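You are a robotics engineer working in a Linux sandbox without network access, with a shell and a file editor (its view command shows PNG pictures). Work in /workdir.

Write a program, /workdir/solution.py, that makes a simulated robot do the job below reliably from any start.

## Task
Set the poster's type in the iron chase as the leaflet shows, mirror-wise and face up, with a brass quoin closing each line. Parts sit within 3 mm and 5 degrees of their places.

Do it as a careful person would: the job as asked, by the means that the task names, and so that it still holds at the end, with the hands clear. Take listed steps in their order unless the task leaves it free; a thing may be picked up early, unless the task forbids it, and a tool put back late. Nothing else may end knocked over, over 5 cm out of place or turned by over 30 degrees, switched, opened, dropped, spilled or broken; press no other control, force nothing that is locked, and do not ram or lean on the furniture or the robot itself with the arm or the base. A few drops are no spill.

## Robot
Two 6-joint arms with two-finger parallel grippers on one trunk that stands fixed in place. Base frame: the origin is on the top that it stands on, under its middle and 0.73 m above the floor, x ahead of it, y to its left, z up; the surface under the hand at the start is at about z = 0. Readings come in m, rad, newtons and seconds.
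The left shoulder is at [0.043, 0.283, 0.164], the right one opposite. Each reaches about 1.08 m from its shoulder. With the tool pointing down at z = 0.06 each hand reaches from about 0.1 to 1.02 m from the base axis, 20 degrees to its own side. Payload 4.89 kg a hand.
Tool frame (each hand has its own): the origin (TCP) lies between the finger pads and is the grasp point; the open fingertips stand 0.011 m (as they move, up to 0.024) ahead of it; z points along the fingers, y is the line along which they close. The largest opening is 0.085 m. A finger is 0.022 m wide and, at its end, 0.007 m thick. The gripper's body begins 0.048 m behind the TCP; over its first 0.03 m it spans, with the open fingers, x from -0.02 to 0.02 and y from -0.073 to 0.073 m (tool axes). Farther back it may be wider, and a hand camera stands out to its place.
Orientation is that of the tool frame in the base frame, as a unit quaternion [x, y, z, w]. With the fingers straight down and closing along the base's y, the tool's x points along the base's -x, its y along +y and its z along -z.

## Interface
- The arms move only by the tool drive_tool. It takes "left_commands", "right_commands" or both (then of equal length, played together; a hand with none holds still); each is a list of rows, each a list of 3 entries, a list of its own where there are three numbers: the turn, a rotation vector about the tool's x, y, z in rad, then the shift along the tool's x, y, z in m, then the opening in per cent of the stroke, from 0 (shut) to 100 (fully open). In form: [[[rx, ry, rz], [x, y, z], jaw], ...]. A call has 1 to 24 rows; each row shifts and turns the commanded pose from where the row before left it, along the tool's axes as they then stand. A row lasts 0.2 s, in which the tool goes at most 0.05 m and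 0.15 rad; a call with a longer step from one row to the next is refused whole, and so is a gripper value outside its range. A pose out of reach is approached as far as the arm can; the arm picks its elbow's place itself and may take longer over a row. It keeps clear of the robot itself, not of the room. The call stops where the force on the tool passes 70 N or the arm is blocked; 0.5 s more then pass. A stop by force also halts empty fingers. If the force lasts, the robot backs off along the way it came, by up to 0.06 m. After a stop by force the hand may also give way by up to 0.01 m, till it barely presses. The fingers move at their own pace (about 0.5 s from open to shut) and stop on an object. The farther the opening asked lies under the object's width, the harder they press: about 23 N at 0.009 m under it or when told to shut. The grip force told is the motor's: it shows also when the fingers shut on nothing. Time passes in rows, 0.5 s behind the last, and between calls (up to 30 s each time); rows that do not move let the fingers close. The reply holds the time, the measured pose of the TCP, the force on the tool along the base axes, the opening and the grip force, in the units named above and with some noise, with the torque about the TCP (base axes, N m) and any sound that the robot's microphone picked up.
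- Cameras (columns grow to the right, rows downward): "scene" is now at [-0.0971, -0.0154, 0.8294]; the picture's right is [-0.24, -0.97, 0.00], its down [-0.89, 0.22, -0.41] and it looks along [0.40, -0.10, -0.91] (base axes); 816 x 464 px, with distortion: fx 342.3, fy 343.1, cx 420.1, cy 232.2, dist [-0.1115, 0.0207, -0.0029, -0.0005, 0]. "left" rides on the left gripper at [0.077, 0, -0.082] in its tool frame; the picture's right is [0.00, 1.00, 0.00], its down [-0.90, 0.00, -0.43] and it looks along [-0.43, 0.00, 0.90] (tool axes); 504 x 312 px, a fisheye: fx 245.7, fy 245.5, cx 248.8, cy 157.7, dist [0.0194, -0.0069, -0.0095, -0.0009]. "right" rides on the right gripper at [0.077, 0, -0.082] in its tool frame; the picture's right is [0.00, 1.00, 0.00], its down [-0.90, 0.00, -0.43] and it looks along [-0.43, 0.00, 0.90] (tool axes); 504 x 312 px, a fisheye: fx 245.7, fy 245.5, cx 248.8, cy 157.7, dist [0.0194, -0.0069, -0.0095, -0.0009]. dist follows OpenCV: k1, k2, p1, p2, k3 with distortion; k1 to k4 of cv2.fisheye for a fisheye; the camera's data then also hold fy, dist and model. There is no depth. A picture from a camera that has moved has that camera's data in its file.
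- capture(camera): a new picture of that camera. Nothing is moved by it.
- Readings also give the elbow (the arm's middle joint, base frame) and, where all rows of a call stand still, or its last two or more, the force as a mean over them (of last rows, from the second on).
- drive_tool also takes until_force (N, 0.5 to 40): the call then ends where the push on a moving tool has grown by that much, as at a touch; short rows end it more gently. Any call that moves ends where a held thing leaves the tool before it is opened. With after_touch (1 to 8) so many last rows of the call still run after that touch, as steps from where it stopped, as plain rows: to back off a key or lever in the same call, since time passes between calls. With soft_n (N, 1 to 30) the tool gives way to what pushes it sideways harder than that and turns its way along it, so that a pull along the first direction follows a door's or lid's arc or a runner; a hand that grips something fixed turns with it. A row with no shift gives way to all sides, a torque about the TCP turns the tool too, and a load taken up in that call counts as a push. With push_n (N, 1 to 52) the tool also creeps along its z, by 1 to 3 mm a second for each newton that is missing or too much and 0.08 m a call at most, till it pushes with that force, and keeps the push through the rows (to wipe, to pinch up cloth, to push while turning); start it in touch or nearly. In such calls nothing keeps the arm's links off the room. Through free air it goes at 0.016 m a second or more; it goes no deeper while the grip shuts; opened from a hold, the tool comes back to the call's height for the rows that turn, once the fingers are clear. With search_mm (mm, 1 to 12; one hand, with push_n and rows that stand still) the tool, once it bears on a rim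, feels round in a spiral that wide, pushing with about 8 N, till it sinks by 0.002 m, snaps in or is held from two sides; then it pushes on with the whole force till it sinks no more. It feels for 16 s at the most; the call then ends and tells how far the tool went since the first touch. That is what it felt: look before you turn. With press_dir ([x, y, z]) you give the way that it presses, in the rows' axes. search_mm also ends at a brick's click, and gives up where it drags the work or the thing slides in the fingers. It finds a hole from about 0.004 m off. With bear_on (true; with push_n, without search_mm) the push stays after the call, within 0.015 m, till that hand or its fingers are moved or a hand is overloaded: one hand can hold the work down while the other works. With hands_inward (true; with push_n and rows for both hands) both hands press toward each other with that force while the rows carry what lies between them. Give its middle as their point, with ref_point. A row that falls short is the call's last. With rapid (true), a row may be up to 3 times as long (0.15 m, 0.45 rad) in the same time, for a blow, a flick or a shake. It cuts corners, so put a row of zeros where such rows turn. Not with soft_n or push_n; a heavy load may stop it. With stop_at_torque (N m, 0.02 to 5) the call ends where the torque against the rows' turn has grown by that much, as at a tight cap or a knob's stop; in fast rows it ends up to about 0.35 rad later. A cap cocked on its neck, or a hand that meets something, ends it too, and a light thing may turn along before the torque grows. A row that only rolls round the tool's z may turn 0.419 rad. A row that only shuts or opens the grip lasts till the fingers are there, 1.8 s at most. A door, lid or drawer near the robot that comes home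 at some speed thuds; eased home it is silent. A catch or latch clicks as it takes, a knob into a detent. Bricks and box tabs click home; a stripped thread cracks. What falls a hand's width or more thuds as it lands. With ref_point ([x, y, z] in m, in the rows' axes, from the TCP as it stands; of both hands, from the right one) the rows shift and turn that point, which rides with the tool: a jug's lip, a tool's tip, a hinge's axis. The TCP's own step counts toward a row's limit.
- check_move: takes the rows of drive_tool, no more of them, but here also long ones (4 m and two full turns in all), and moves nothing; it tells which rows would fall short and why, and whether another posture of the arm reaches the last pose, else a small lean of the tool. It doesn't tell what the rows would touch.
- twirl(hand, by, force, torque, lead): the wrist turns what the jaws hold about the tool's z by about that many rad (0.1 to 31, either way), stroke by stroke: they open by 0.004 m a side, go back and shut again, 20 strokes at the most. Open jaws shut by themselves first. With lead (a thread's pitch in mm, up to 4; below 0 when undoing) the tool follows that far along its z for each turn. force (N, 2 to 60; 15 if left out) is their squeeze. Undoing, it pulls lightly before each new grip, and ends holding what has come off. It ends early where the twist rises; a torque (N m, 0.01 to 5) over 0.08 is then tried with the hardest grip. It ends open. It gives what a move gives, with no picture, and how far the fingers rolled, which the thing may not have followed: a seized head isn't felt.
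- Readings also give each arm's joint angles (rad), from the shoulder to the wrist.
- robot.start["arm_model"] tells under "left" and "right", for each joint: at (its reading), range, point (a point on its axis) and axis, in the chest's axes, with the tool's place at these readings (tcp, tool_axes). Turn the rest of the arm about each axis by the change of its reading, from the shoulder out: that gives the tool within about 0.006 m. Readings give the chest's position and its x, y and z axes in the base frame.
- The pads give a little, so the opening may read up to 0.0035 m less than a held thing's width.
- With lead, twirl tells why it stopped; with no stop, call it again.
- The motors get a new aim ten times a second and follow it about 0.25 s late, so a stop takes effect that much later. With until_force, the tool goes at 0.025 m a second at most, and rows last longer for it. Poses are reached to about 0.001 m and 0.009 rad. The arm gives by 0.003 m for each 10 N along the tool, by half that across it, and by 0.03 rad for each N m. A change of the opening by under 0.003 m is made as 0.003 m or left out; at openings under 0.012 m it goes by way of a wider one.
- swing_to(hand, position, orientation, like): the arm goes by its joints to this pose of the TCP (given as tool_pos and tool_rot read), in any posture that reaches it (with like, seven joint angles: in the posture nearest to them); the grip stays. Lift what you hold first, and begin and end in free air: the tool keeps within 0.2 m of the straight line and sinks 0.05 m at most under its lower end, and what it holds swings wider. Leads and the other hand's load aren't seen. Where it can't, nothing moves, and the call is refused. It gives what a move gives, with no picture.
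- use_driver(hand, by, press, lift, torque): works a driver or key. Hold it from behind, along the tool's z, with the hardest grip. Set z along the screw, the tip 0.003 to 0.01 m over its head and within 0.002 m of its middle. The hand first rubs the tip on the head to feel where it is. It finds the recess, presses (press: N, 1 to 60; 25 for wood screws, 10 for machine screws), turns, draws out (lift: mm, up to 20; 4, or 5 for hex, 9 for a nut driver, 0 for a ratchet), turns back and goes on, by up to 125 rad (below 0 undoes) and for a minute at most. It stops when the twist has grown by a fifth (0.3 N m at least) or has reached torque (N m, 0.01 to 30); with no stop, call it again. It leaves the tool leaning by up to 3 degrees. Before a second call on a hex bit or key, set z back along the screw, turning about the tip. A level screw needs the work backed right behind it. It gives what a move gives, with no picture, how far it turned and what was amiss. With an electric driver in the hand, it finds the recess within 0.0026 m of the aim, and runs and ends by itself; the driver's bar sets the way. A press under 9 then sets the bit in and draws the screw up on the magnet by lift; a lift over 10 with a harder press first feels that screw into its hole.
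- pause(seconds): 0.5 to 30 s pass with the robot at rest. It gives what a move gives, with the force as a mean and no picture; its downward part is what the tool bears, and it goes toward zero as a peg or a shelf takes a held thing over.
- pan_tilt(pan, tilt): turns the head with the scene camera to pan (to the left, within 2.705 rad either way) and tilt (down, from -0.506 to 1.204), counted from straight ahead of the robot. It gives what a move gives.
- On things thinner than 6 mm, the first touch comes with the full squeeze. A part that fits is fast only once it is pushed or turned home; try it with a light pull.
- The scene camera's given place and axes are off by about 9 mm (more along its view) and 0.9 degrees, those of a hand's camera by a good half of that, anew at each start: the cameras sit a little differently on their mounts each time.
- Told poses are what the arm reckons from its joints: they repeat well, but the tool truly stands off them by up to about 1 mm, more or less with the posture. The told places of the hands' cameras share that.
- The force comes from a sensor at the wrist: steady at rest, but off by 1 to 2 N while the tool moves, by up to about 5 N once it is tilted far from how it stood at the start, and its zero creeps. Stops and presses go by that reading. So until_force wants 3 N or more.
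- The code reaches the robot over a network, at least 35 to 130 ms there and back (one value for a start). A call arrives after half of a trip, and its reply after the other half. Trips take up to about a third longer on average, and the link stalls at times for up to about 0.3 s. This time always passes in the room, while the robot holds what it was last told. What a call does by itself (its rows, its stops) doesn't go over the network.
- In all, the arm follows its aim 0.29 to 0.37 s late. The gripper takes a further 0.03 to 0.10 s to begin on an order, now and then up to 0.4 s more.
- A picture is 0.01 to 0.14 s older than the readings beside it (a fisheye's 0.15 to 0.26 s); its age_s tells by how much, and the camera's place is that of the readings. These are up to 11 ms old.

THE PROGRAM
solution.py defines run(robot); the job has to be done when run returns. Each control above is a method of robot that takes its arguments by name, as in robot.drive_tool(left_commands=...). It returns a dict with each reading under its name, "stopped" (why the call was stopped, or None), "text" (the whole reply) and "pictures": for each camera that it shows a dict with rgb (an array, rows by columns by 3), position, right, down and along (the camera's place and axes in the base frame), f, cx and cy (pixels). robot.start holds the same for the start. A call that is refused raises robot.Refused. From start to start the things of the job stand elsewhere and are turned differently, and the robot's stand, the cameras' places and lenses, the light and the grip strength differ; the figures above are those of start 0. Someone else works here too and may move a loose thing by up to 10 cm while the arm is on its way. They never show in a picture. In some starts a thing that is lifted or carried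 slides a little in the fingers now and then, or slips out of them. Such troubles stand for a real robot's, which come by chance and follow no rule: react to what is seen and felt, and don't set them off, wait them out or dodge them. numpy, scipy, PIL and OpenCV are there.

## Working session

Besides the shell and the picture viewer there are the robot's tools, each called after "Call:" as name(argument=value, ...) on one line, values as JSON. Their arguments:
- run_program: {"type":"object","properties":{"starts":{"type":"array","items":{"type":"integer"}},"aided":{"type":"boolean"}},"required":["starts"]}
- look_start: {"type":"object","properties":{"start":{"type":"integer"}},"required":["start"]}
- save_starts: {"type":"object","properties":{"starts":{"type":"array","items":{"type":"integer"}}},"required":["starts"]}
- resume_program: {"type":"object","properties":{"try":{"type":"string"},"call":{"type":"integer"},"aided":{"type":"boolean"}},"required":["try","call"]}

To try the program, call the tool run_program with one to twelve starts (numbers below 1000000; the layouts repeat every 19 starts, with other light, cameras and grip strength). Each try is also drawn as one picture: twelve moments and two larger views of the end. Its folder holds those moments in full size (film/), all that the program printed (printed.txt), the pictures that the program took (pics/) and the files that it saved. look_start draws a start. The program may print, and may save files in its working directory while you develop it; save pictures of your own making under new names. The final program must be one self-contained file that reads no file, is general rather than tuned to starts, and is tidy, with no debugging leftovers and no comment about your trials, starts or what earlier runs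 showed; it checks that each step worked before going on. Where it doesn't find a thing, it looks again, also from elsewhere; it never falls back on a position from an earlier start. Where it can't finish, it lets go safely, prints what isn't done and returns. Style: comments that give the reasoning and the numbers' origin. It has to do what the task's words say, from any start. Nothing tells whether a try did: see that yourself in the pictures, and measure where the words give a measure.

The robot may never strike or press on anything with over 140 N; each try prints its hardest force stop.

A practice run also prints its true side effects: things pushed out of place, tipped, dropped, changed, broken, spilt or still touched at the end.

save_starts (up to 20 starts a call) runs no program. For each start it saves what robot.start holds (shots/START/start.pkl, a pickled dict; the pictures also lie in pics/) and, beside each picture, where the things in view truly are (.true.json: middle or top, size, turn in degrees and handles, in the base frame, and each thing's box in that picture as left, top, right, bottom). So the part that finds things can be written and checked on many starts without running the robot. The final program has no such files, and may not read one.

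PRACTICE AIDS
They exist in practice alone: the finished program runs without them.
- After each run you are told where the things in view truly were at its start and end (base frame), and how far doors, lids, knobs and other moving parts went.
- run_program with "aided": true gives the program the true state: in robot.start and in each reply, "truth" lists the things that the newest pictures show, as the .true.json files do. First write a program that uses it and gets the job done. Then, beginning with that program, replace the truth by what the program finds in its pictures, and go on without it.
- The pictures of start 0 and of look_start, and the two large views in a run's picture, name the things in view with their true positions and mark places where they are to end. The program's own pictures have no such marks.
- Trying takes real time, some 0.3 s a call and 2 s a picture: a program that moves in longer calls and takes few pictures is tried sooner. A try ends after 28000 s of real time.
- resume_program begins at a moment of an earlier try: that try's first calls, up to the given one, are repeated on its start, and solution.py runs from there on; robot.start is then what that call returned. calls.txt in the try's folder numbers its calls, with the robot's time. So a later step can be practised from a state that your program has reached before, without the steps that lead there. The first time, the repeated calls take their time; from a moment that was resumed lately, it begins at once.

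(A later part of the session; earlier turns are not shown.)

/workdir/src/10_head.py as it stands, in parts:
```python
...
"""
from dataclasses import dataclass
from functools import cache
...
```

```bash
cd /workdir; cat src/50_parts.py src/60_eyes.py
```

```text
# ---------------------------------------------------------------------------------------------------------------
# Seeing: the parts
# ---------------------------------------------------------------------------------------------------------------

def arc(x, y, radius, first, last):
    return [(x + radius * np.cos(a), y + radius * np.sin(a)) for a in np.radians(np.linspace(first, last, 7))]


# The middle lines of the letters as they lie on the blocks (so mirrored), in mm. Strokes are 5.7 mm wide and are
# cut off square 2 mm inside a block's sides and 2.5 mm inside its ends.
STROKES = dict(
    R=[[(8.65, -22), (8.65, 22)], [(14, 15.65), *arc(0.5, 6.5, 9.15, 90, 270), (8.65, -2.65)], [(-1, -4), (-9.6, -22)]],
    O=[[*arc(0, 6.5, 9.15, 0, 180), *arc(0, -6.5, 9.15, 180, 360), (9.15, 6.5)]],
    D=[[(8.4, -22), (8.4, 22)], [(14, 15.65), *arc(0, 7.25, 8.4, 90, 180), *arc(0, -7.25, 8.4, 180, 270), (14, -15.65)]],
    A=[[(-10.1, -22), (-0.4, 22)], [(10.1, -22), (0.4, 22)], [(-6, -7.95), (6, -7.95)]],
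    E=[[(7.15, -22), (7.15, 22)], [(-14, 15.65), (14, 15.65)], [(-14, -15.65), (14, -15.65)], [(-3.5, 0), (7, 0)]],
    L=[[(7.65, -22), (7.65, 22)], [(-14, -15.65), (14, -15.65)]],
    I=[[(0, -22), (0, 22)]],
    T=[[(0, -22), (0, 15)], [(-14, 15.65), (14, 15.65)]],
    U=[[(10.15, 22), *arc(0, -5.5, 10.15, 360, 180), (-10.15, 22)]])
PLAIN_HEIGHT = dict(space=19 * MM, quoin=20 * MM)  # the parts without a letter
INK_STEP = 0.25 * MM
BLUR_PX = 1.1  # how far the cameras smear colour
GOOD_MATCH = 0.85


@cache
def ink_map(kind):
    """1 where the face is inked, on a 64 mm square round the part's middle."""
    points = grid((-0.032, 0.032), (-0.032, 0.032), INK_STEP)[..., :2]
    ink = np.zeros(points.shape[:2], bool)
    for line in STROKES.get(kind, ()):
        line = np.array(line) * MM
        ink |= segment_distance(points[:, :, None], line[:-1], line[1:]).min(axis=-1) < 2.85 * MM
    ink &= box_distance(points, (WIDTH[kind] / 2 - 2 * MM, PART_LENGTH / 2 - 2.5 * MM)) < 0
    return cv2.GaussianBlur(ink.astype(np.float32), (0, 0), 1.5)


def half_size(kind):
    return np.array([WIDTH[kind], PART_LENGTH, PLAIN_HEIGHT.get(kind, FACE_Z)]) / 2


def on_rails(chase, points):
    x, y, _ = np.moveaxis(np.abs(inner(chase, points)), -1, 0)
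    return (x < CHASE_HALF[0]) & (y < CHASE_HALF[1]) & ((x > CHANNEL_HALF[0]) | (np.abs(y - LINE_Y[0]) > CHANNEL_HALF[1]))


@dataclass(eq=False)
class Part:
    kind: str
    pose: np.ndarray
    match: float = 0.0  # how well the picture that showed it agreed with this, up to 1
    detail: float = 0.0  # how many pixels of that picture lay on its face
    rivals: tuple = ()  # other letters that agreed nearly as well

    def middle(self):
        return outer(self.pose, half_size(self.kind)[2] * UP)

    def corners(self):
        return outer(self.pose, np.array(list(product((-1, 1), (-1, 1), (0, 2)))) * half_size(self.kind))

    def distance(self, points):
        half = half_size(self.kind)
        return box_distance(inner(self.pose, points) - half[2] * UP, half)


class Patch:
    """A small square of a view round a point, seen straight on, in which parts are drawn and compared.

    The chase and the known parts are drawn into it beforehand: they may hide some of a part, and a neighbour must
    not pull a fit toward itself.
    """

    def __init__(self, view, middle, step, half, known=(), chase=None):
        sight = middle - view.eye
        frame = shift(*middle)
        frame[:3, :3] = Rotation.align_vectors([sight], [UP])[0].as_matrix()
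        self.view, self.step = view, step
        self.points = outer(frame, grid((-half, half), (-half, half), step))
        self.rays = np.float32(self.points - view.eye)
        pixel = np.linalg.norm(sight) / view.lens["f"]
        self.blur = np.hypot(BLUR_PX * pixel / step, 0.6)
        self.warmth = view.sample(cv2.GaussianBlur(view.warmth, (0, 0), 0.6 * step / pixel), self.points)
        self.backdrop, self.depth = np.zeros_like(self.warmth), np.full_like(self.warmth, 9)  # depth: in ray lengths
        if chase is not None:
            depth = (RAIL_Z - view.eye[2]) / self.rays[..., 2]
            hidden = on_rails(chase, view.eye + self.rays * depth[..., None])
            self.depth[hidden] = depth[hidden]
        for part in sorted(known, key=lambda part: np.linalg.norm(part.middle() - view.eye)):
            if segment_distance(part.middle(), view.eye, middle + sight) < 1.4 * half + 0.03:
                self.backdrop, self.depth = self.explain(part)[0], np.minimum(self.depth, self.cast(part)[1])

    def cast(self, part):
        """How much of each cell the part's x side, y side, upper side and ink fill, and the part's depth there."""
        x, y, _ = half_size(part.kind)
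        eye = np.float32(inner(part.pose, self.view.eye))
        rays = np.moveaxis(self.rays @ np.float32(part.pose[:3, :3]), -1, 0) + np.float32(1e-9)
        bounds = np.float32([(-x, x), (-y, y), (0, PLAIN_HEIGHT.get(part.kind, BODY_Z))])
        low, high = (bounds.T - eye)[:, :, None, None] / rays
        enters = np.minimum(low, high)
        enter, leave = enters.max(axis=0), np.maximum(low, high).min(axis=0)
        body = np.clip(0.5 + (leave - enter) * np.float32(0.4 * np.linalg.norm(eye) / self.step), 0, 1) * (enter < self.depth)
        to_face = (np.float32(FACE_Z) - eye[2]) / rays[2]
        face = (eye[:2, None, None] + rays[:2] * to_face + np.float32(0.032)) / INK_STEP - 0.5
        ink = cv2.remap(ink_map(part.kind), face[1], face[0], cv2.INTER_LINEAR) * ((to_face < self.depth) & (eye[2] > FACE_Z))
        return cv2.merge([*((enters == enter) * (body * (1 - ink))), ink]), np.where(body > 0.5, enter, np.float32(9))

    def draw(self, part):
        return cv2.GaussianBlur(self.cast(part)[0], (0, 0), self.blur)

    def explain(self, part):
        """The backdrop with the part on it, and the part's layers. The light sets a face's warmth, so that is fitted."""
        layers = self.draw(part)
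        behind = self.backdrop * (1 - layers.sum(axis=2))
        columns = layers.reshape(-1, 4)
        shades = np.linalg.solve(columns.T @ columns + np.eye(4), columns.T @ (self.warmth - behind).ravel())
        shades = np.clip(shades, 0, [np.inf, np.inf, np.inf, 0.3 * shades[:3].max().clip(0)])
        return behind + layers @ np.float32(shades), layers

    def refine(self, part, moves):
        """Moves the part (moves: two shifts and a turn -> its pose) till it agrees best; returns what is left over."""
        def misfit(numbers):
            part.pose = moves(*numbers * (MM, MM, 0.04))
            return (self.explain(part)[0] - self.warmth).ravel()

        numbers = np.zeros(3)
        for _ in range(8):
            now = misfit(numbers)
            slopes = np.array([misfit(numbers + nudge) - now for nudge in 0.3 * np.eye(3)]).T / 0.3
            change = np.linalg.lstsq(slopes, -now, rcond=1e-3)[0].clip(-2, 2)
            numbers += change
            if np.abs(change).max() < 0.1:
                break
        left = misfit(numbers)
        drawn, layers = self.explain(part)
        near = cv2.dilate(layers.sum(axis=2), np.ones((5, 5))) > 0.05
        part.match = 1 - np.mean(left[near.ravel()] ** 2) / (np.var(self.warmth[near]) + 1) if near.any() else 0.0
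        return left @ left

    def material(self, part):
        """What the part's upper side is made of. Neither ink nor a glint changes this hue, as both are grey."""
        weights = self.draw(part)[..., 2:].sum(axis=2) ** 6
        redness = self.view.sample(self.view.red - GREY_EXCESS * self.view.green, self.points)
        part.hue = hue = (weights * redness).sum() / ((weights * self.warmth).sum() + 1)
        return "quoin" if hue < 0.39 else "space" if hue > 0.62 else "wood"


def identify(view, spot, known, chase):
    """The upright part within 15 mm of a spot (of its underside) that explains the picture best."""
    middle = spot + 0.012 * UP
    small, wide = Patch(view, middle, 2 * MM, 0.03), Patch(view, middle, 2 * MM, 0.046, known, chase)
    trials = []
    for kind in (*STROKES, "quoin"):
        for yaw in np.radians(np.arange(0, 180 if kind in SAME_BOTH_WAYS else 360, 10)):
            part = Part(kind, shift(*spot) @ turn(z=yaw))
            drawn = small.draw(part) @ np.float32([0.6, 0.6, 1, 0.1])
            scores = cv2.matchTemplate(wide.warmth - wide.backdrop, drawn, cv2.TM_CCORR) / np.linalg.norm(drawn)
            row, column = np.unravel_index(scores.argmax(), scores.shape)
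            ray = wide.rays[row:row + len(drawn), column:column + len(drawn)].mean(axis=(0, 1))
            part.pose[:2, 3] = (view.eye + ray * (middle - view.eye)[2] / ray[2])[:2]
            trials.append((-scores.max(), len(trials), part))
    rivals = []
    for _, _, part in sorted(trials):
        if all(part.kind != r.kind or abs(wrap(yaw_of(part.pose) - yaw_of(r.pose))) > 0.5 for r in rivals):
            rivals.append(part)
    rivals = rivals[:5] + [part for part in rivals[5:] if part.kind == "quoin"][:1]
    fine = Patch(view, rivals[0].middle(), 1 * MM, 0.036, known, chase)
    misfits = [fine.refine(part, lambda x, y, yaw, pose=part.pose: pose @ flat(x, y, yaw)) for part in rivals]
    material = fine.material(rivals[int(np.argmin(misfits))])
    hue = rivals[int(np.argmin(misfits))].hue
    for i, part in enumerate(rivals):
        if (material == "wood") != (part.kind in STROKES):
            misfits[i], part.match = 2 * misfits[i], part.match / 2
        elif material != "wood":
            part.kind = material
    best = rivals[int(np.argmin(misfits))]
    best.hue = hue
    best.rivals = tuple(part.kind for part, misfit in zip(rivals, misfits) if misfit < 1.3 * min(misfits) and part is not best)
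    best.lead = sorted(misfits)[1] / min(misfits)
    best.detail = cv2.contourArea(np.float32(view.project(best.corners()[[1, 3, 7, 5]])))
    return best


def find_parts(view, spots, wanted, known, chase):
    """The parts that stand at the wanted ones of the spots (a 4 mm grid on the table), beside the known ones."""
    warm = np.clip(view.warmth / (view.green + 10) - 0.2, 0, 0.4)
    pixels, wanted, parts = view.project(spots + 0.012 * UP), wanted.copy(), []
    for _ in range(30):
        for part in [*known, *parts]:
            outline = cv2.convexHull(np.rint(view.project(part.corners())).astype(np.int32))
            cv2.polylines(cv2.fillConvexPoly(warm, outline, 0), [outline], True, 0, 4)
        promise = cv2.GaussianBlur(read_at(warm, pixels) * wanted, (0, 0), 2.5) * wanted
        if promise.max() < 0.06:  # an upright letter gives 0.15 or more
            break
        spot = spots[np.unravel_index(promise.argmax(), promise.shape)]
        wanted &= np.linalg.norm(spots - spot, axis=-1) > 0.012
        part = identify(view, spot, [*known, *parts], chase)
        if part.match < GOOD_MATCH and np.linalg.norm(part.pose[:3, 3] - spot) > 0.008:
            part = identify(view, part.pose[:3, 3], [*known, *parts], chase)
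        parts.append(part)
    # The first of two neighbours was fitted while the second was not known.
    for i, part in enumerate(parts):
        if any(np.linalg.norm(part.middle() - later.middle()) < 0.07 for later in parts[i + 1:]):
            parts[i] = identify(view, part.pose[:3, 3], [*known, *parts[:i], *parts[i + 1:]], chase)
    return [part for part in parts if view.clear(part.corners()[1::2]).all()]


# ---------------------------------------------------------------------------------------------------------------
# Looking round, and keeping track of what lies where
# ---------------------------------------------------------------------------------------------------------------

CAMERA_IN_TOOL = np.array([0.077, 0.0, -0.082])
CLEAR_SIGHT = 0.25  # how far the middle of the picture above the fingers lies from the tool's z
TRAVEL_OPENING = 54 * MM
SPOTS = grid((-0.1, 0.72), (-0.64, 0.64), 0.004)  # the table
CLOSE_DETAIL = 1500  # pixels on a face; a look from 0.18 m gives more


class Eyes:
    def __init__(self, bot):
        self.bot = bot
        self.mounts = {hand: np.zeros(6) for hand in HANDS}
        self.scene_error = np.eye(4)  # takes places on the table to where the head's camera believes them to be
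        self.chase = None
        self.loose, self.set = [], []
        self.seen = np.zeros(SPOTS.shape[:2], bool)

    def screens(self, hand, postures=None):
        """Balls that stand for what hides the table from a camera; the guard's capsules less its 15 mm of margin."""
        balls = [np.c_[np.linspace(a, b, 12), np.full(12, r)] for a, b, r in POST[:2]]
        balls.append(np.c_[np.linspace((-0.08, 0, 0.095), (0.05, 0, 0.095), 6), np.full(6, 0.032)])
        for arm_hand in HANDS:
            arm = Skeleton(arm_hand, (postures or {}).get(arm_hand, self.bot.posture(arm_hand)))
            centres, radii = arm.balls(arm.trunk + arm.limb + arm.wrist, count=8)
            balls.append(np.c_[centres[0], radii - 0.015])
            centres, radii = arm.balls([], HAND_BALLS[:8] if arm_hand == hand else HAND_BALLS)
            balls.append(np.c_[centres[0], radii])
        return np.vstack(balls)

    def picture(self, camera):
        if camera in HANDS:
            # A hand's picture is up to 0.26 s old, so the arm has to have stood still for that long.
            self.bot.reading = self.bot.robot.pause(seconds=0.5)
        picture = self.bot.robot.capture(camera=camera)["pictures"][camera]
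        return View(picture, self.mounts.get(camera, np.zeros(6)), self.screens(camera))

    def go_and_look(self, point, distance, hands=HANDS, yaw=None, slant=0.0):
        """Takes a hand's picture of a point, from about the wished side and slant, or else the handiest one."""
        bot, options = self.bot, []
        sight = np.array([-np.sin(CLEAR_SIGHT), 0, np.cos(CLEAR_SIGHT)])
        for hand, this_yaw, this_slant in product(hands, np.radians(np.arange(0, 360, 22.5)), (0, 0.25, 0.5, 0.7)):
            pose = (shift(*point) @ turn(z=this_yaw) @ turn(y=CLEAR_SIGHT - this_slant) @ DOWN
                    @ shift(*-distance * sight - CAMERA_IN_TOOL))
            posture = posture_of(hand, pose)
            if posture is not None:
                effort = np.abs(posture - bot.posture(hand)) @ POSTURE_SCALE
                options.append((2 * abs(this_slant - slant) + (effort if yaw is None else abs(wrap(this_yaw - yaw))), hand, pose))
        for _, hand, pose in sorted(options, key=lambda option: option[0]):
            park = bot.park_for(hand, [pose], 0.03)
            if park is None or bot.room(hand, park).gap(posture_of(hand, pose), TRAVEL_FLOOR)[0] < 0.005:
                continue
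            screens = self.screens(hand, {hand: posture_of(hand, pose), HANDS[hand == "left"]: park})
            round_it = point + 0.02 * np.array([(1, 0, 0), (-1, 0, 0), (0, 1, 0), (0, -1, 0)])
            if in_sight(outer(pose, CAMERA_IN_TOOL), round_it, screens).all():
                with suppress(NoWay):
                    bot.make_way(hand, park)
                    bot.travel(hand, pose)
                    return self.picture(hand)
        return None

    def get_bearings(self):
        """Finds the chase and the leaflet with the head's camera, then measures them and the hands' cameras."""
        bot = self.bot
        for pan, tilt in ((0.0, 1.15), (0.3, 1.0), (-0.3, 1.0), (0.0, 1.2)):
            bot.robot.pan_tilt(pan=pan, tilt=tilt)
            scene = self.picture("scene")
            leaflet, rough = find_leaflet(scene), find_chase(scene, grid((0.1, 0.55), (-0.4, 0.4), 0.012))
            if leaflet is not None and rough is not None:
                break
        else:
            raise Trouble("the chase or the leaflet is not to be seen")
        bot.leaflet, self.chase = leaflet, rough
        views = [view for hand in HANDS for view in self.calibrate(hand)]
        self.scene_error = rough @ np.linalg.inv(self.chase)
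        bot.leaflet = np.linalg.inv(self.scene_error) @ leaflet
        view = self.go_and_look(outer(bot.leaflet, (-0.02, 0, 0)), 0.36, yaw=0.0, slant=0.25)
        if view is not None and (leaflet := find_leaflet(view)) is not None:
            bot.leaflet = leaflet
        for view in (views[0], views[-1], view):
            if view is not None:
                self.take_in(view)

    def calibrate(self, hand):
        """The told place of a hand's camera is off by up to 8 mm. Views of the chase from several sides tell how."""
        toward = self.chase[:3, 3] - ARM_FOOT * MIRROR[hand]
        views, chases = [], []
        wishes = [(1.6, 0.5, 0.26), (0.0, 0.0, 0.3), (0.0, 0.5, 0.21), (-0.8, 0.0, 0.2), (-1.6, 0.25, 0.3),
                  (0.8, 0.25, 0.24), (-0.8, 0.5, 0.28), (0.4, 0.0, 0.25)]
        for side, slant, distance in wishes:
            view = self.go_and_look(outer(self.chase, RAIL_Z * UP), distance, [hand], np.arctan2(*toward[1::-1]) + side, slant)
            chase = view and find_chase(view, outer(self.chase, grid((-0.12, 0.12), (-0.12, 0.12), 0.012)))
            if chase is not None:
                views.append(view)
                chases.append(align_chase(view, chase)[0])
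            if len(views) >= 5:
                mount, chase, error = calibrate(views, chases)
                note("calibrated", hand, np.round(mount * 1e3, 1), xyy(chase), round(error, 2), len(views))
                if error < 0.4:  # pixels; a sound fit leaves about 0.1
                    self.mounts[hand], self.chase = mount, chase
                    return views
                del views[0], chases[0]
        raise Trouble(f"the {hand} camera's views of the chase do not agree")

    def take_in(self, view, held=()):
        """Brings the list of loose parts up to date with what a hand's picture shows well."""
        offsets = SPOTS - view.eye
        wanted = ((np.linalg.norm(offsets[..., :2], axis=-1) < 1.1 * view.eye[2]) & (np.linalg.norm(offsets, axis=-1) < 0.48)
                  & (box_distance(inner(self.chase, SPOTS), CHASE_HALF) > 0.01))
        wanted[wanted] = view.clear(SPOTS[wanted] + 0.012 * UP)
        # The leaflet shows printed blocks, which are none.
        rays = SPOTS[wanted] - np.linspace(0, 0.8, 12)[:, None, None] * offsets[wanted]
        wanted[wanted] = easel_distance(self.bot.leaflet, rays).min(axis=0) > 0.004
        found = find_parts(view, SPOTS, wanted, [*self.set, *held], self.chase)
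        note("seen", [(p.kind, *xyy(p.pose), round(p.match, 2), round(p.lead, 2), round(p.hue, 2)) for p in found])
        # A part's whole face is in the picture where its middle lies 28 mm inside the wanted region.
        core = cv2.erode(np.uint8(wanted), cv2.getStructuringElement(cv2.MORPH_ELLIPSE, (15, 15))) > 0
        self.seen |= core
        for old in list(self.loose):
            gaps = [np.linalg.norm(new.middle() - old.middle()) for new in found]
            if gaps and min(gaps) < 0.018:
                new = found[int(np.argmin(gaps))]
                if min(gaps) < 0.005 and old.detail * old.match ** 8 > 1.3 * new.detail * new.match ** 8:
                    found.remove(new)
                else:
                    self.loose.remove(old)
            elif core.flat[np.linalg.norm(SPOTS - old.middle(), axis=-1).argmin()]:
                self.loose.remove(old)
        self.loose += found

    def unexplained(self):
        """How much warm colour the head's camera sees at each spot where no part is known."""
        view = self.picture("scene")
        warm = view.sample(np.clip(view.warmth / (view.green + 10) - 0.15, 0, 0.3), outer(self.scene_error, SPOTS + 0.015 * UP))
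        warm *= (box_distance(inner(self.chase, SPOTS), CHASE_HALF) > 0.015) & (easel_distance(self.bot.leaflet, SPOTS) > 0.02)
        for part in self.loose:
            warm *= part.distance(SPOTS) > 0.018
        return warm

    def search(self, enough, doubts=lambda part: False):
        """Looks round till enough() holds: where the head's camera sees something, then all over the table."""
        if enough():
            return
        open_spots = easel_distance(self.bot.leaflet, SPOTS) > 0
        open_spots &= box_distance(inner(self.chase, SPOTS), CHASE_HALF) > 0
        nearness = np.exp(-(np.linalg.norm((SPOTS - self.chase[:3, 3]) / (0.35, 0.5, 1), axis=-1)) ** 2)
        inspected = []
        for _ in range(2):  # a part may be moved to where the first round has been
            self.seen[:] = False
            warm = self.unexplained()
            while not enough():
                doubtful = [part for part in self.loose if part.detail < CLOSE_DETAIL and (doubts(part) or part.match < GOOD_MATCH)
                            and all(np.linalg.norm(part.middle() - point) > 0.02 for point in inspected)]
                blobs = cv2.GaussianBlur(warm * ~self.seen, (0, 0), 3) * ~self.seen
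                unseen = cv2.GaussianBlur((open_spots & ~self.seen) * nearness, (0, 0), 8) * (open_spots & ~self.seen)
                if blobs.max() > 0.04:
                    point, distance = SPOTS.reshape(-1, 3)[blobs.argmax()], 0.3
                elif doubtful:
                    point, distance = doubtful[0].middle(), 0.17
                    inspected.append(point)
                elif unseen.max() > 0.05:
                    point, distance = SPOTS.reshape(-1, 3)[unseen.argmax()], 0.33
                else:
                    break
                note("search", np.round(point, 2), distance, round(blobs.max(), 3), round(unseen.max(), 2))
                self.seen |= np.linalg.norm(SPOTS - point, axis=-1) < 0.04
                view = self.go_and_look(point, distance)
                if view is not None:
                    self.take_in(view)
            if enough():
                return
```

```bash
cd /workdir; cat src/70_job.py dev/lib.py dev/exp1.py dev/t2.py
```

```text
# ---------------------------------------------------------------------------------------------------------------
# Handling
# ---------------------------------------------------------------------------------------------------------------

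FINGER_HALF_WIDTH, FINGER_THICKNESS = 11 * MM, 12 * MM
HOVER = 45 * MM  # from here the hand's camera sees a part whole, in front of the fingers
SQUEEZE = 9 * MM  # asking for this much less than a part's width gives the full 23 N
ENTRY_TILT = 0.13  # puts one end of a part 5.5 mm lower than the other
ENTRY_SIDE, ENTRY_GAP = 2.5 * MM, 4 * MM  # room left to the wall and to the part before; twice what the eyes may err


def tip_length(opening):
    """How far the fingertips stand ahead of the TCP, as felt on the table."""
    return np.interp(opening / MM, (21, 30, 42, 51, 64, 85), (23.9, 23.2, 21.9, 20.6, 17.6, 10.8)) * MM


@dataclass(eq=False)
class Grip:
    hold: np.ndarray  # the tool's pose in the part's frame
    span: float  # the part's width between the fingers
    opening: float
    skew: float = 0.0  # the closing fingers turn the part by this much
    cost: float = 0.0

    def on(self, pose):
        return pose @ turn(z=self.skew) @ self.hold


def setting_grips(kind):
    """By its ends, so that the fingers stay over the rails, 1.5 mm above them once the part is down.

    The fingers keep 2 mm back from the side that will meet the part before it.
    """
    back = min(0.0, WIDTH[kind] / 2 - FINGER_HALF_WIDTH - 2 * MM)
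    return [Grip(shift(back, 0, RAIL_Z - BED_Z + 1.5 * MM) @ turn(z=way) @ DOWN @ shift(z=-tip_length(PART_LENGTH)),
                 PART_LENGTH, TRAVEL_OPENING) for way in (0, np.pi)]


def moving_grips(kind):
    """Any grip that serves to move a part from a tight spot: by its ends or sides, with the hand leaning if need be."""
    grips = []
    for quarter, lean, skew in product(range(4), (0, 0.25, -0.25, 0.5, -0.5, 0.75, -0.75), (0, 0.26, -0.26)):
        span = WIDTH[kind] if quarter % 2 else PART_LENGTH
        hold = (shift(z=5 * MM + FINGER_HALF_WIDTH * abs(np.sin(lean))) @ turn(z=quarter * np.pi / 2) @ turn(y=lean) @ DOWN
                @ shift(z=-tip_length(span)))
        grips.append(Grip(hold, span, span + (18 * MM if skew else 12 * MM), skew, 2 * abs(lean) + 6 * abs(skew)))
    return grips


class Job:
    def __init__(self, robot):
        self.bot = Bot(robot)
        self.eyes = Eyes(self.bot)
        self.shunned = []  # (hand, pose) that did not work out

    # --- choosing ---

    def low_gap(self, pose, opening, part):
        """The hand's least distance from the chase and the other parts on its way down to a pose, and from the table."""
        outside = opening / 2 + FINGER_THICKNESS
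        fingers = [(x, side * y, tip_length(opening) - back, 0) for x, side, y, back in
                   product(np.linspace(-1, 1, 4) * FINGER_HALF_WIDTH, (-1, 1), (opening / 2, outside), (0, 0.01, 0.02, 0.035))]
        balls = np.vstack([fingers, HAND_BALLS[4:]])
        centres = outer(pose, balls[:, :3])
        gaps = [centres[:, 2], box_distance(inner(self.eyes.chase, centres), (*CHASE_HALF, RAIL_Z))]
        gaps += [other.distance(centres) for other in self.eyes.loose + self.eyes.set if other is not part]
        return (np.min(gaps, axis=0) - balls[:, 3]).min()

    def rate(self, hand, poses):
        """What it costs a hand to go through some poses (inf if it cannot), and where the other arm waits meanwhile."""
        for margin, cost in ((0.025, 0.0), (0.015, 0.7), (0.008, 2.0)):
            park = self.bot.park_for(hand, poses, margin)
            if park is not None:
                postures = [self.bot.posture(hand)] + [posture_of(hand, pose) for pose in poses]
                cost += np.abs(np.diff(postures, axis=0)).sum(axis=0) @ POSTURE_SCALE
                cost += np.abs(park - self.bot.posture(HANDS[hand == "left"])) @ POSTURE_SCALE
                cost += 5 * sum(h == hand and np.abs(pose - shunned).max() < 0.02 for h, shunned in self.shunned for pose in poses)
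                return cost, park
        return np.inf, None

    def options(self, part, grips, place=None):
        """The ways (cost, hand, park, part, grip) to take a part, and to bring it to a place if one is given."""
        found = []
        for grip in grips:
            pose = grip.on(part.pose)
            gap = self.low_gap(pose, grip.opening, part)
            if gap < 2.5 * MM:
                continue
            poses = [pose @ shift(z=-HOVER), pose]
            if place is not None:
                poses += [shift(z=HOVER) @ place @ grip.hold, place @ shift(x=-ENTRY_GAP) @ grip.hold]
            for hand in HANDS:
                cost, park = self.rate(hand, poses)
                if park is not None:
                    found.append((cost + grip.cost + 300 * max(0, 5 * MM - gap), hand, park, part, grip))
        return found

    def setting_options(self, part, place):
        ways = [part] + [replace(part, pose=part.pose @ turn(z=np.pi))] * (part.kind in SAME_BOTH_WAYS)
        return [option for way in ways for option in self.options(way, setting_grips(part.kind), place)]
import sys,json,glob,time,pickle
exec(''.join(open(f).read() for f in sorted(glob.glob('/workdir/src/*.py'))))
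def kind_of(n): return 'space' if 'space' in n else 'quoin' if 'quoin' in n else n.split()[1].upper()
def things(s):
    out={}
    for f in glob.glob(f'shots/{s}/pics/*.true.json'):
        for t in json.load(open(f))['things']: out[(t['name'],tuple(t['centre']))]=t
    return list(out.values())
def truth(s):
    T=things(s); ch=[t for t in T if 'chase' in t['name']][0]; C=flat(*ch['centre'][:2],np.radians(ch['yaw']))
    return C,[(kind_of(t['name']),flat(*t['centre'][:2],np.radians(t['yaw']))) for t in T if t is not ch and ('block' in t['name'] or 'quoin' in t['name'])]
def start(s): return pickle.load(open(f'shots/{s}/start.pkl','rb'))
def xyy(p): return np.round([p[0,3]*1e3,p[1,3]*1e3,np.degrees(yaw_of(p))],1)

import time
TIP=0.0219
def kind_of(n): return 'space' if 'space' in n else 'quoin' if 'quoin' in n else n.split()[1].upper()
def setting_grip(kind, flip):
    return shift(min(0, WIDTH[kind]/2-13*MM),0,11.5*MM)@turn(z=flip)@DOWN@shift(z=-TIP)
def run(robot):
    b=Bot(robot); b.leaflet=flat(0.5,0,0)
    for h in HANDS:
        b.straight(h,shift(z=0.06)@b.aim[h])
    for h in HANDS: b.travel(h,PARKS[0])
    T=robot.capture(camera='scene')['truth']
    ch=[t for t in T if 'chase' in t['name']][0]; C=flat(*ch['centre'][:2],np.radians(ch['yaw']))
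    P=[(kind_of(t['name']),flat(*t['centre'][:2],np.radians(t['yaw']))) for t in T if t is not ch and ('block' in t['name'] or 'quoin' in t['name'])]
    t0=time.time()
    for line,y in zip(LINES,LINE_Y):
        face=0.101
        for k in line:
            w=WIDTH[k]; x=face-w/2
            opts=[]
            for i,(kk,pose) in enumerate(P):
                if kk!=k: continue
                for h in HANDS:
                    for f in (0,np.pi):
                        G=setting_grip(k,f); tg=C@shift(x,y,BED_Z)@G
                        park=b.park_for(h,[pose@G,shift(z=.045)@pose@G,tg],0.008)
                        if park is not None:
                            opts.append((np.abs(posture_of(h,pose@G)-posture_of(h,tg))@POSTURE_SCALE+(park is not PARKS[0]),i,h,G,park))
            if not opts: print('skip',k); break
            _,i,h,G,park=min(opts,key=lambda o:o[0]); pose=P.pop(i)[1]
            def log(tag):
                q=np.linalg.inv(C)@b.pose(h)@np.linalg.inv(G); r=b.reading
                print(f'  {tag:8s}',np.round((q[:3,3]-[x,y,BED_Z])*1e3,1),np.round(Rotation.from_matrix(q[:3,:3]).as_rotvec(),3),'F',np.round(C[:3,:3].T@r[h+'_wrist_force'],1),'T',np.round(C[:3,:3].T@r[h+'_ft_torque'],2),'w',b.width(h),r['t'],round(time.time()-t0),r['stopped'])
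            print(k,h,np.round(pose[:2,3],3))
            b.make_way(h,park); b.opening[h]=0.056
            b.travel(h,shift(z=.045)@pose@G)
            b.feel(h,pose@G,5*MM,8)
            b.set_fingers(h,0.033); log('grip')
            b.straight(h,shift(z=.05)@pose@G)
            tilt=0.13; s=1
            def slot(dx,dy,z,t): return C@shift(x+dx,y+dy,z)@turn(x=-s*t)@G
            dx=-3*MM if k=='quoin' else -4*MM
            b.travel(h,slot(dx,-s*2.5*MM,0.055,tilt))
            if k=='quoin':
                b.feel(h,slot(dx,-s*2.5*MM,RAIL_Z+5*MM,tilt),5*MM); log('hover')
                b.feel(h,slot(3*MM,-s*2.5*MM,RAIL_Z+5*MM,tilt),1*MM); log('pre')
                dx=(np.linalg.inv(C)@b.pose(h)@np.linalg.inv(G))[0,3]-x
            b.feel(h,slot(dx,-s*2.5*MM,RAIL_Z,tilt),3*MM); log('dip')
            b.feel(h,slot(dx,s*4*MM,RAIL_Z,tilt),1*MM); log('wall')
            dy=(np.linalg.inv(C)@b.pose(h)@np.linalg.inv(G))[1,3]-y
            b.feel(h,slot(dx,dy-s*0.5*MM,RAIL_Z-4*MM,0),1.5*MM,6); log('level')
            b.feel(h,slot(5*MM,dy-s*0.5*MM,RAIL_Z-4*MM,0),1*MM,5); log('pack')
            dx=(np.linalg.inv(C)@b.pose(h)@np.linalg.inv(G))[0,3]-x
            b.feel(h,slot(dx,dy-s*0.5*MM,BED_Z-3*MM,0),1.5*MM,6); log('seat')
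            b.set_fingers(h,0.052); log('open')
            b.straight(h,shift(z=.05)@b.aim[h])
            face-=w
    for h in HANDS: b.travel(h,PARKS[0])
exec(open('dev/lib.py').read())
def draw(v,parts,scale=2):
    im=cv2.resize(v.lens['rgb'][...,::-1],None,fx=scale,fy=scale,interpolation=cv2.INTER_CUBIC)
    for p in parts:
        c=(v.project(p.corners())+.5)*scale-.5
        cv2.polylines(im,[np.rint(c[[1,3,7,5]]).astype(np.int32)],True,(255,255,0),1)
        u=v.project(outer(p.pose,[(0,.021,.023),(0,.035,.023)]))*scale
        cv2.line(im,*[tuple(map(int,a)) for a in u],(0,0,255),1)
        cv2.putText(im,f'{p.kind[:2]} {p.match:.2f}',tuple(map(int,u[1])),0,.45,(255,255,255),1)
    return im
def spots_for(v,C,L):
    g=grid((-0.08,0.7),(-0.62,0.62),0.004)
    ok=v.clear(g+0.012*UP)&(box_distance(inner(C,g),CHASE_HALF)>0.008)&(np.linalg.norm(g-v.eye,axis=-1)<0.5)
    q=inner(L,g); ok&=~((q[...,0]>-0.005)&(np.abs(q[...,1])<0.22))
    ok&=np.linalg.norm((g-v.eye)[...,:2],axis=-1)<1.3*v.eye[2]
    return g,ok
if __name__=='__main__':
  ims=[]
  for s,run,idx in ((9,'008_start9',(0,2,4,7,8,28,30,36,37)),(1,'004_start1',(0,3,23,26))):
    L=pickle.load(open(f'runs/{run}/log.pkl','rb')); x=pickle.load(open(f'runs/{run}/log.pkl.cal','rb'))
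    C,P=truth(s); Lf=find_leaflet(View(start(s)['pictures']['scene']))
    for i in idx:
        e=L[i]; T_=shift(*e['read'][e['hand']+'_tool_pos']); T_[:3,:3]=Rotation.from_quat(e['read'][e['hand']+'_tool_rot']).as_matrix(); B=HAND_BALLS[:8].copy(); B[:4,1]*=1.5; B[:,:3]=outer(T_,B[:,:3]); v=View(e['pic'],x[:6] if e['hand']=='left' else x[6:12],B); t=time.time()
        F=find_parts(v,*spots_for(v,C,Lf),[],C); print(s,i,round(time.time()-t,1))
        for p in F:
            k,T=min(P,key=lambda a:np.linalg.norm(a[1][:3,3]-p.pose[:3,3])); d=xyy(np.linalg.inv(T)@p.pose)
            if k in SAME_BOTH_WAYS: d[2]=wrap(d[2],180)
            print('   ',p.kind,k,d,round(p.match,2),round(p.lead,2),round(getattr(p,'hue',0),2), '' if k==p.kind and abs(d).max()<4 else '<<<<')
        ims.append(draw(v,F))
  cv2.imwrite('v/d.png',np.vstack([np.hstack([ims[a],ims[b]]) for a,b in((0,1),(3,4),(9,11))]))
```

View /workdir/start0/pics/000_scene.png

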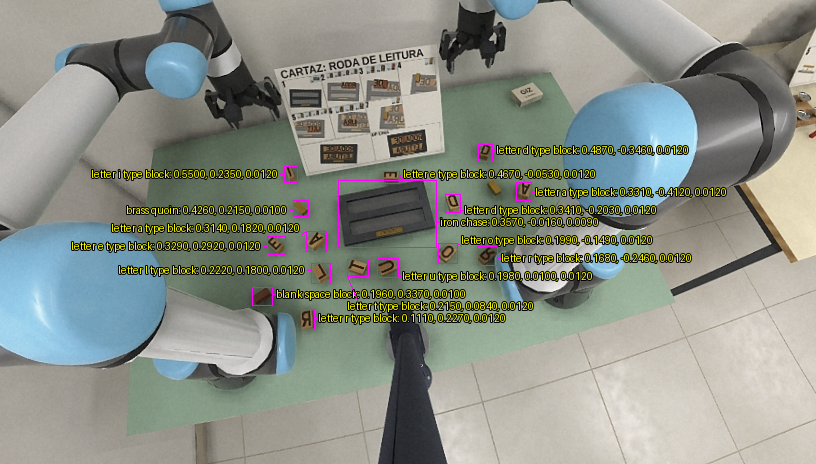

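```bash
cd /workdir; sed -i 's/^from dataclasses import dataclass/from contextlib import suppress\nfrom dataclasses import dataclass, replace/' src/10_head.py; time python3 dev/t2.py 2>&1 | cut -c1-100; ls runs/009_start10 runs/009_start10/*/ | head -40; cat runs/009_start10/printed.txt | head -40
```

```text
9 0 5.8
    quoin quoin [ 1.1 -0.1 -0.3] 0.94 1.04 0.33 
    quoin R [-58.5  70.9 123.2] 0.96 1.0 0.34 <<<<
    T T [-1.6 -1.1  0.7] 0.96 5.28 0.47 
    U U [-0.4 -0.   0.3] 0.97 6.04 0.5 
    R R [-0.2  1.2 -0. ] 0.97 3.66 0.48 
    D D [-1.9 -0.3 -1.6] 0.95 1.25 0.5 
    R R [-1.   0.4  0.6] 0.97 6.48 0.49 
    I I [-1.3  1.   0.2] 0.96 3.82 0.48 
    quoin D [ 16.9 -57.1 107.6] 0.6 1.0 0.28 <<<<
    D D [ 0.2 -0.2  0.1] 0.97 3.15 0.54 
9 2 2.0
    E E [ 1.1  0.8 -0.5] 0.98 6.38 0.47 
    A A [0.4 0.7 0.8] 0.96 7.51 0.46 
    E E [-0.8  0.8 -0.4] 0.97 6.21 0.48 
    D D [ 0.2  0.  -0.1] 0.95 1.84 0.51 
9 4 4.7
    E E [1.1 0.4 0.5] 0.98 2.23 0.48 
    quoin R [-58.8  70.  121.9] 0.95 1.01 0.34 <<<<
    R R [0.3 0.7 0.1] 0.98 3.2 0.47 
    T T [-1.1 -0.9  0.3] 0.97 7.13 0.46 
    U U [-0.2  0.  -0.3] 0.98 6.3 0.49 
    R R [-0.8  0.3  0.2] 0.98 6.24 0.49 
    D D [-1.5 -0.1  1.4] 0.96 1.46 0.47 
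    quoin quoin [ 0.6  0.2 -1.2] 0.94 1.03 0.33 
    I I [-1.2  1.3  1.1] 0.98 6.31 0.48 
    D D [0.  0.1 1.1] 0.96 3.22 0.51 
9 7 1.2
    quoin R [-57.5  68.8 123.1] 0.95 1.27 0.33 <<<<
    R R [0.1 0.  0.2] 0.96 11.91 0.51 
9 8 1.0
    quoin R [-58.1  68.5 123.3] 0.95 1.04 0.34 <<<<
    R R [ 0.4  0.1 -0.1] 0.96 7.62 0.5 
9 28 5.3
    quoin quoin [ 0.5 -0.7 -0.4] 0.95 1.04 0.34 
    T T [-1.5 -1.2  0.9] 0.96 5.28 0.47 
    quoin R [-58.4  71.  122.8] 0.95 1.03 0.34 <<<<
    D D [-0.9 -0.1 -0.4] 0.93 1.27 0.5 
    R R [-0.3  1.3  0.3] 0.97 4.93 0.49 
    U U [-0.6  0.3  0. ] 0.98 8.47 0.5 
    R R [-0.5  0.6  0.7] 0.97 7.86 0.5 
    I I [-0.7  1.   0.1] 0.96 4.12 0.48 
    quoin D [ 17.1 -57.6 -69.5] 0.59 1.0 0.28 <<<<
9 30 3.0
    quoin R [-58.3  69.7 122.3] 0.97 1.01 0.33 <<<<
    E E [-0.5  1.5 -0.1] 0.96 5.59 0.5 
    D D [-0.6 -0.2  0. ] 0.97 1.88 0.49 
9 36 2.0
    E E [-1.1  0.7 -0.4] 0.95 2.57 0.49 
    D D [ 0.2 -0.1  0.5] 0.96 1.35 0.48 
9 37 1.2
    A A [-0.2  1.1  0.6] 0.95 6.21 0.44 
    D D [-0.4  0.4  0.5] 0.94 2.66 0.46 
1 0 4.3
    quoin quoin [ 0.5 -1.   1. ] 0.96 1.01 0.33 
    D D [0.7 0.6 0.5] 0.96 2.27 0.47 
    L L [0.3 0.5 0.9] 0.98 6.97 0.48 
    O O [0.1 0.5 0.7] 0.94 1.19 0.51 
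    D D [-0.2 -0.4  0.8] 0.98 5.05 0.48 
    A A [ 0.2 -0.3  0.5] 0.98 10.78 0.47 
    space space [-0.2 -1.8  0.4] 0.97 1.0 0.69 
1 3 4.5
    O O [-0.2 -0.1 -0.8] 0.95 1.32 0.47 
    D D [0.2 0.2 0.4] 0.97 1.99 0.45 
    D D [ 0.1 -0.4  1.3] 0.97 1.83 0.46 
    quoin quoin [ 0.6 -1.5 -0.1] 0.98 1.01 0.33 
    L L [ 0.2  0.6 -0.2] 0.98 6.08 0.48 
    A A [ 0.4 -0.5  0.5] 0.98 15.9 0.45 
1 23 3.8
    quoin quoin [0.3 0.4 0.7] 0.96 1.01 0.33 
    O O [1.5 0.4 0.1] 0.94 1.25 0.48 
    D D [1.  0.5 0. ] 0.97 2.27 0.45 
    L L [-0.3  0.5  1. ] 0.98 7.63 0.48 
    D D [ 1.  -0.5  0.4] 0.98 5.31 0.47 
    A A [ 0.6 -0.1  0.2] 0.98 12.65 0.45 
    space space [-0.8  0.2  0.3] 0.98 1.0 0.69 
1 26 4.5
    O O [ 1.4  0.9 -0.6] 0.94 1.3 0.47 
    D D [1.3 1.1 0.2] 0.97 2.07 0.45 
    D D [ 0.4 -1.3  1. ] 0.97 1.98 0.46 
    L L [0.2 0.2 0.1] 0.99 9.73 0.47 
    quoin quoin [ 0.1 -0.1  0.5] 0.96 1.0 0.34 
    A A [-0.1 -0.6  0.3] 0.98 13.27 0.45 
runs/009_start10:
calls.txt
film
film.png
pics
printed.txt
solution.py

runs/009_start10/film/:
00_0s.png
01_7s.png
02_7s.png
03_7s.png
04_13s.png
05_19s.png
06_25s.png
07_30s.png
08_37s.png
09_37s.png
10_43s.png
11_44s.png

runs/009_start10/pics/:
000_left.json
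000_left.png
000_right.json
000_right.png
000_scene.json
000_scene.png
008_scene.json
008_scene.png
R left [0.184 0.07 ]
  grip     [-129.1 -203.7   -8.5] [ 0.003  0.003 -1.448] F [ 0.  -0.2  0.2] T [0.05 0.   0.02] w 0.0419 19.5 6 None
  dip      [-3.8 -2.3 10.3] [-0.129 -0.004 -0.002] F [ 0.   0.  -0.2] T [0.01 0.01 0.01] w 0.0419 28.4 13 None
  wall     [-3.8  0.   9.9] [-0.129 -0.004 -0.003] F [ 0.6 -1.1  0.2] T [-0.01  0.07 -0.02] w 0.0419 30.3 15 stopped in row 6 (left hand): the force on the tool changed by as much as was asked; the commanded pose now lies on the row's line, as far along as the tool got
  level    [-3.8 -0.3  6. ] [-0.004  0.001 -0.003] F [ 0.1  0.4 -0.5] T [-0.05  0.02 -0.02] w 0.0419 32.2 16 None
  pack     [ 0.5 -0.2  5.4] [-0.007  0.007 -0.005] F [-0.1  0.2 -0.3] T [ 0.01  0.04 -0.02] w 0.0419 34.4 18 stopped in row 8 (left hand): the force on the tool changed by as much as was asked; the commanded pose now lies on the row's line, as far along as the tool got
  seat     [ 0.3 -0.8 -0.5] [ 0.    -0.003  0.004] F [-0.4 -0.1  0.8] T [ 0.03  0.05 -0.02] w 0.0419 36.7 20 stopped in row 6 (left hand): the force on the tool changed by as much as was asked; the commanded pose now lies on the row's line, as far along as the tool got
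  open     [ 0.3 -0.8 -0.5] [ 0.    -0.003  0.004] F [0.2 0.  0.5] T [0.02 0.04 0.01] w 0.052 37.8 21 None
skip O
skip L
real	0m44.800s
user	0m44.815s
sys	0m0.229s
```

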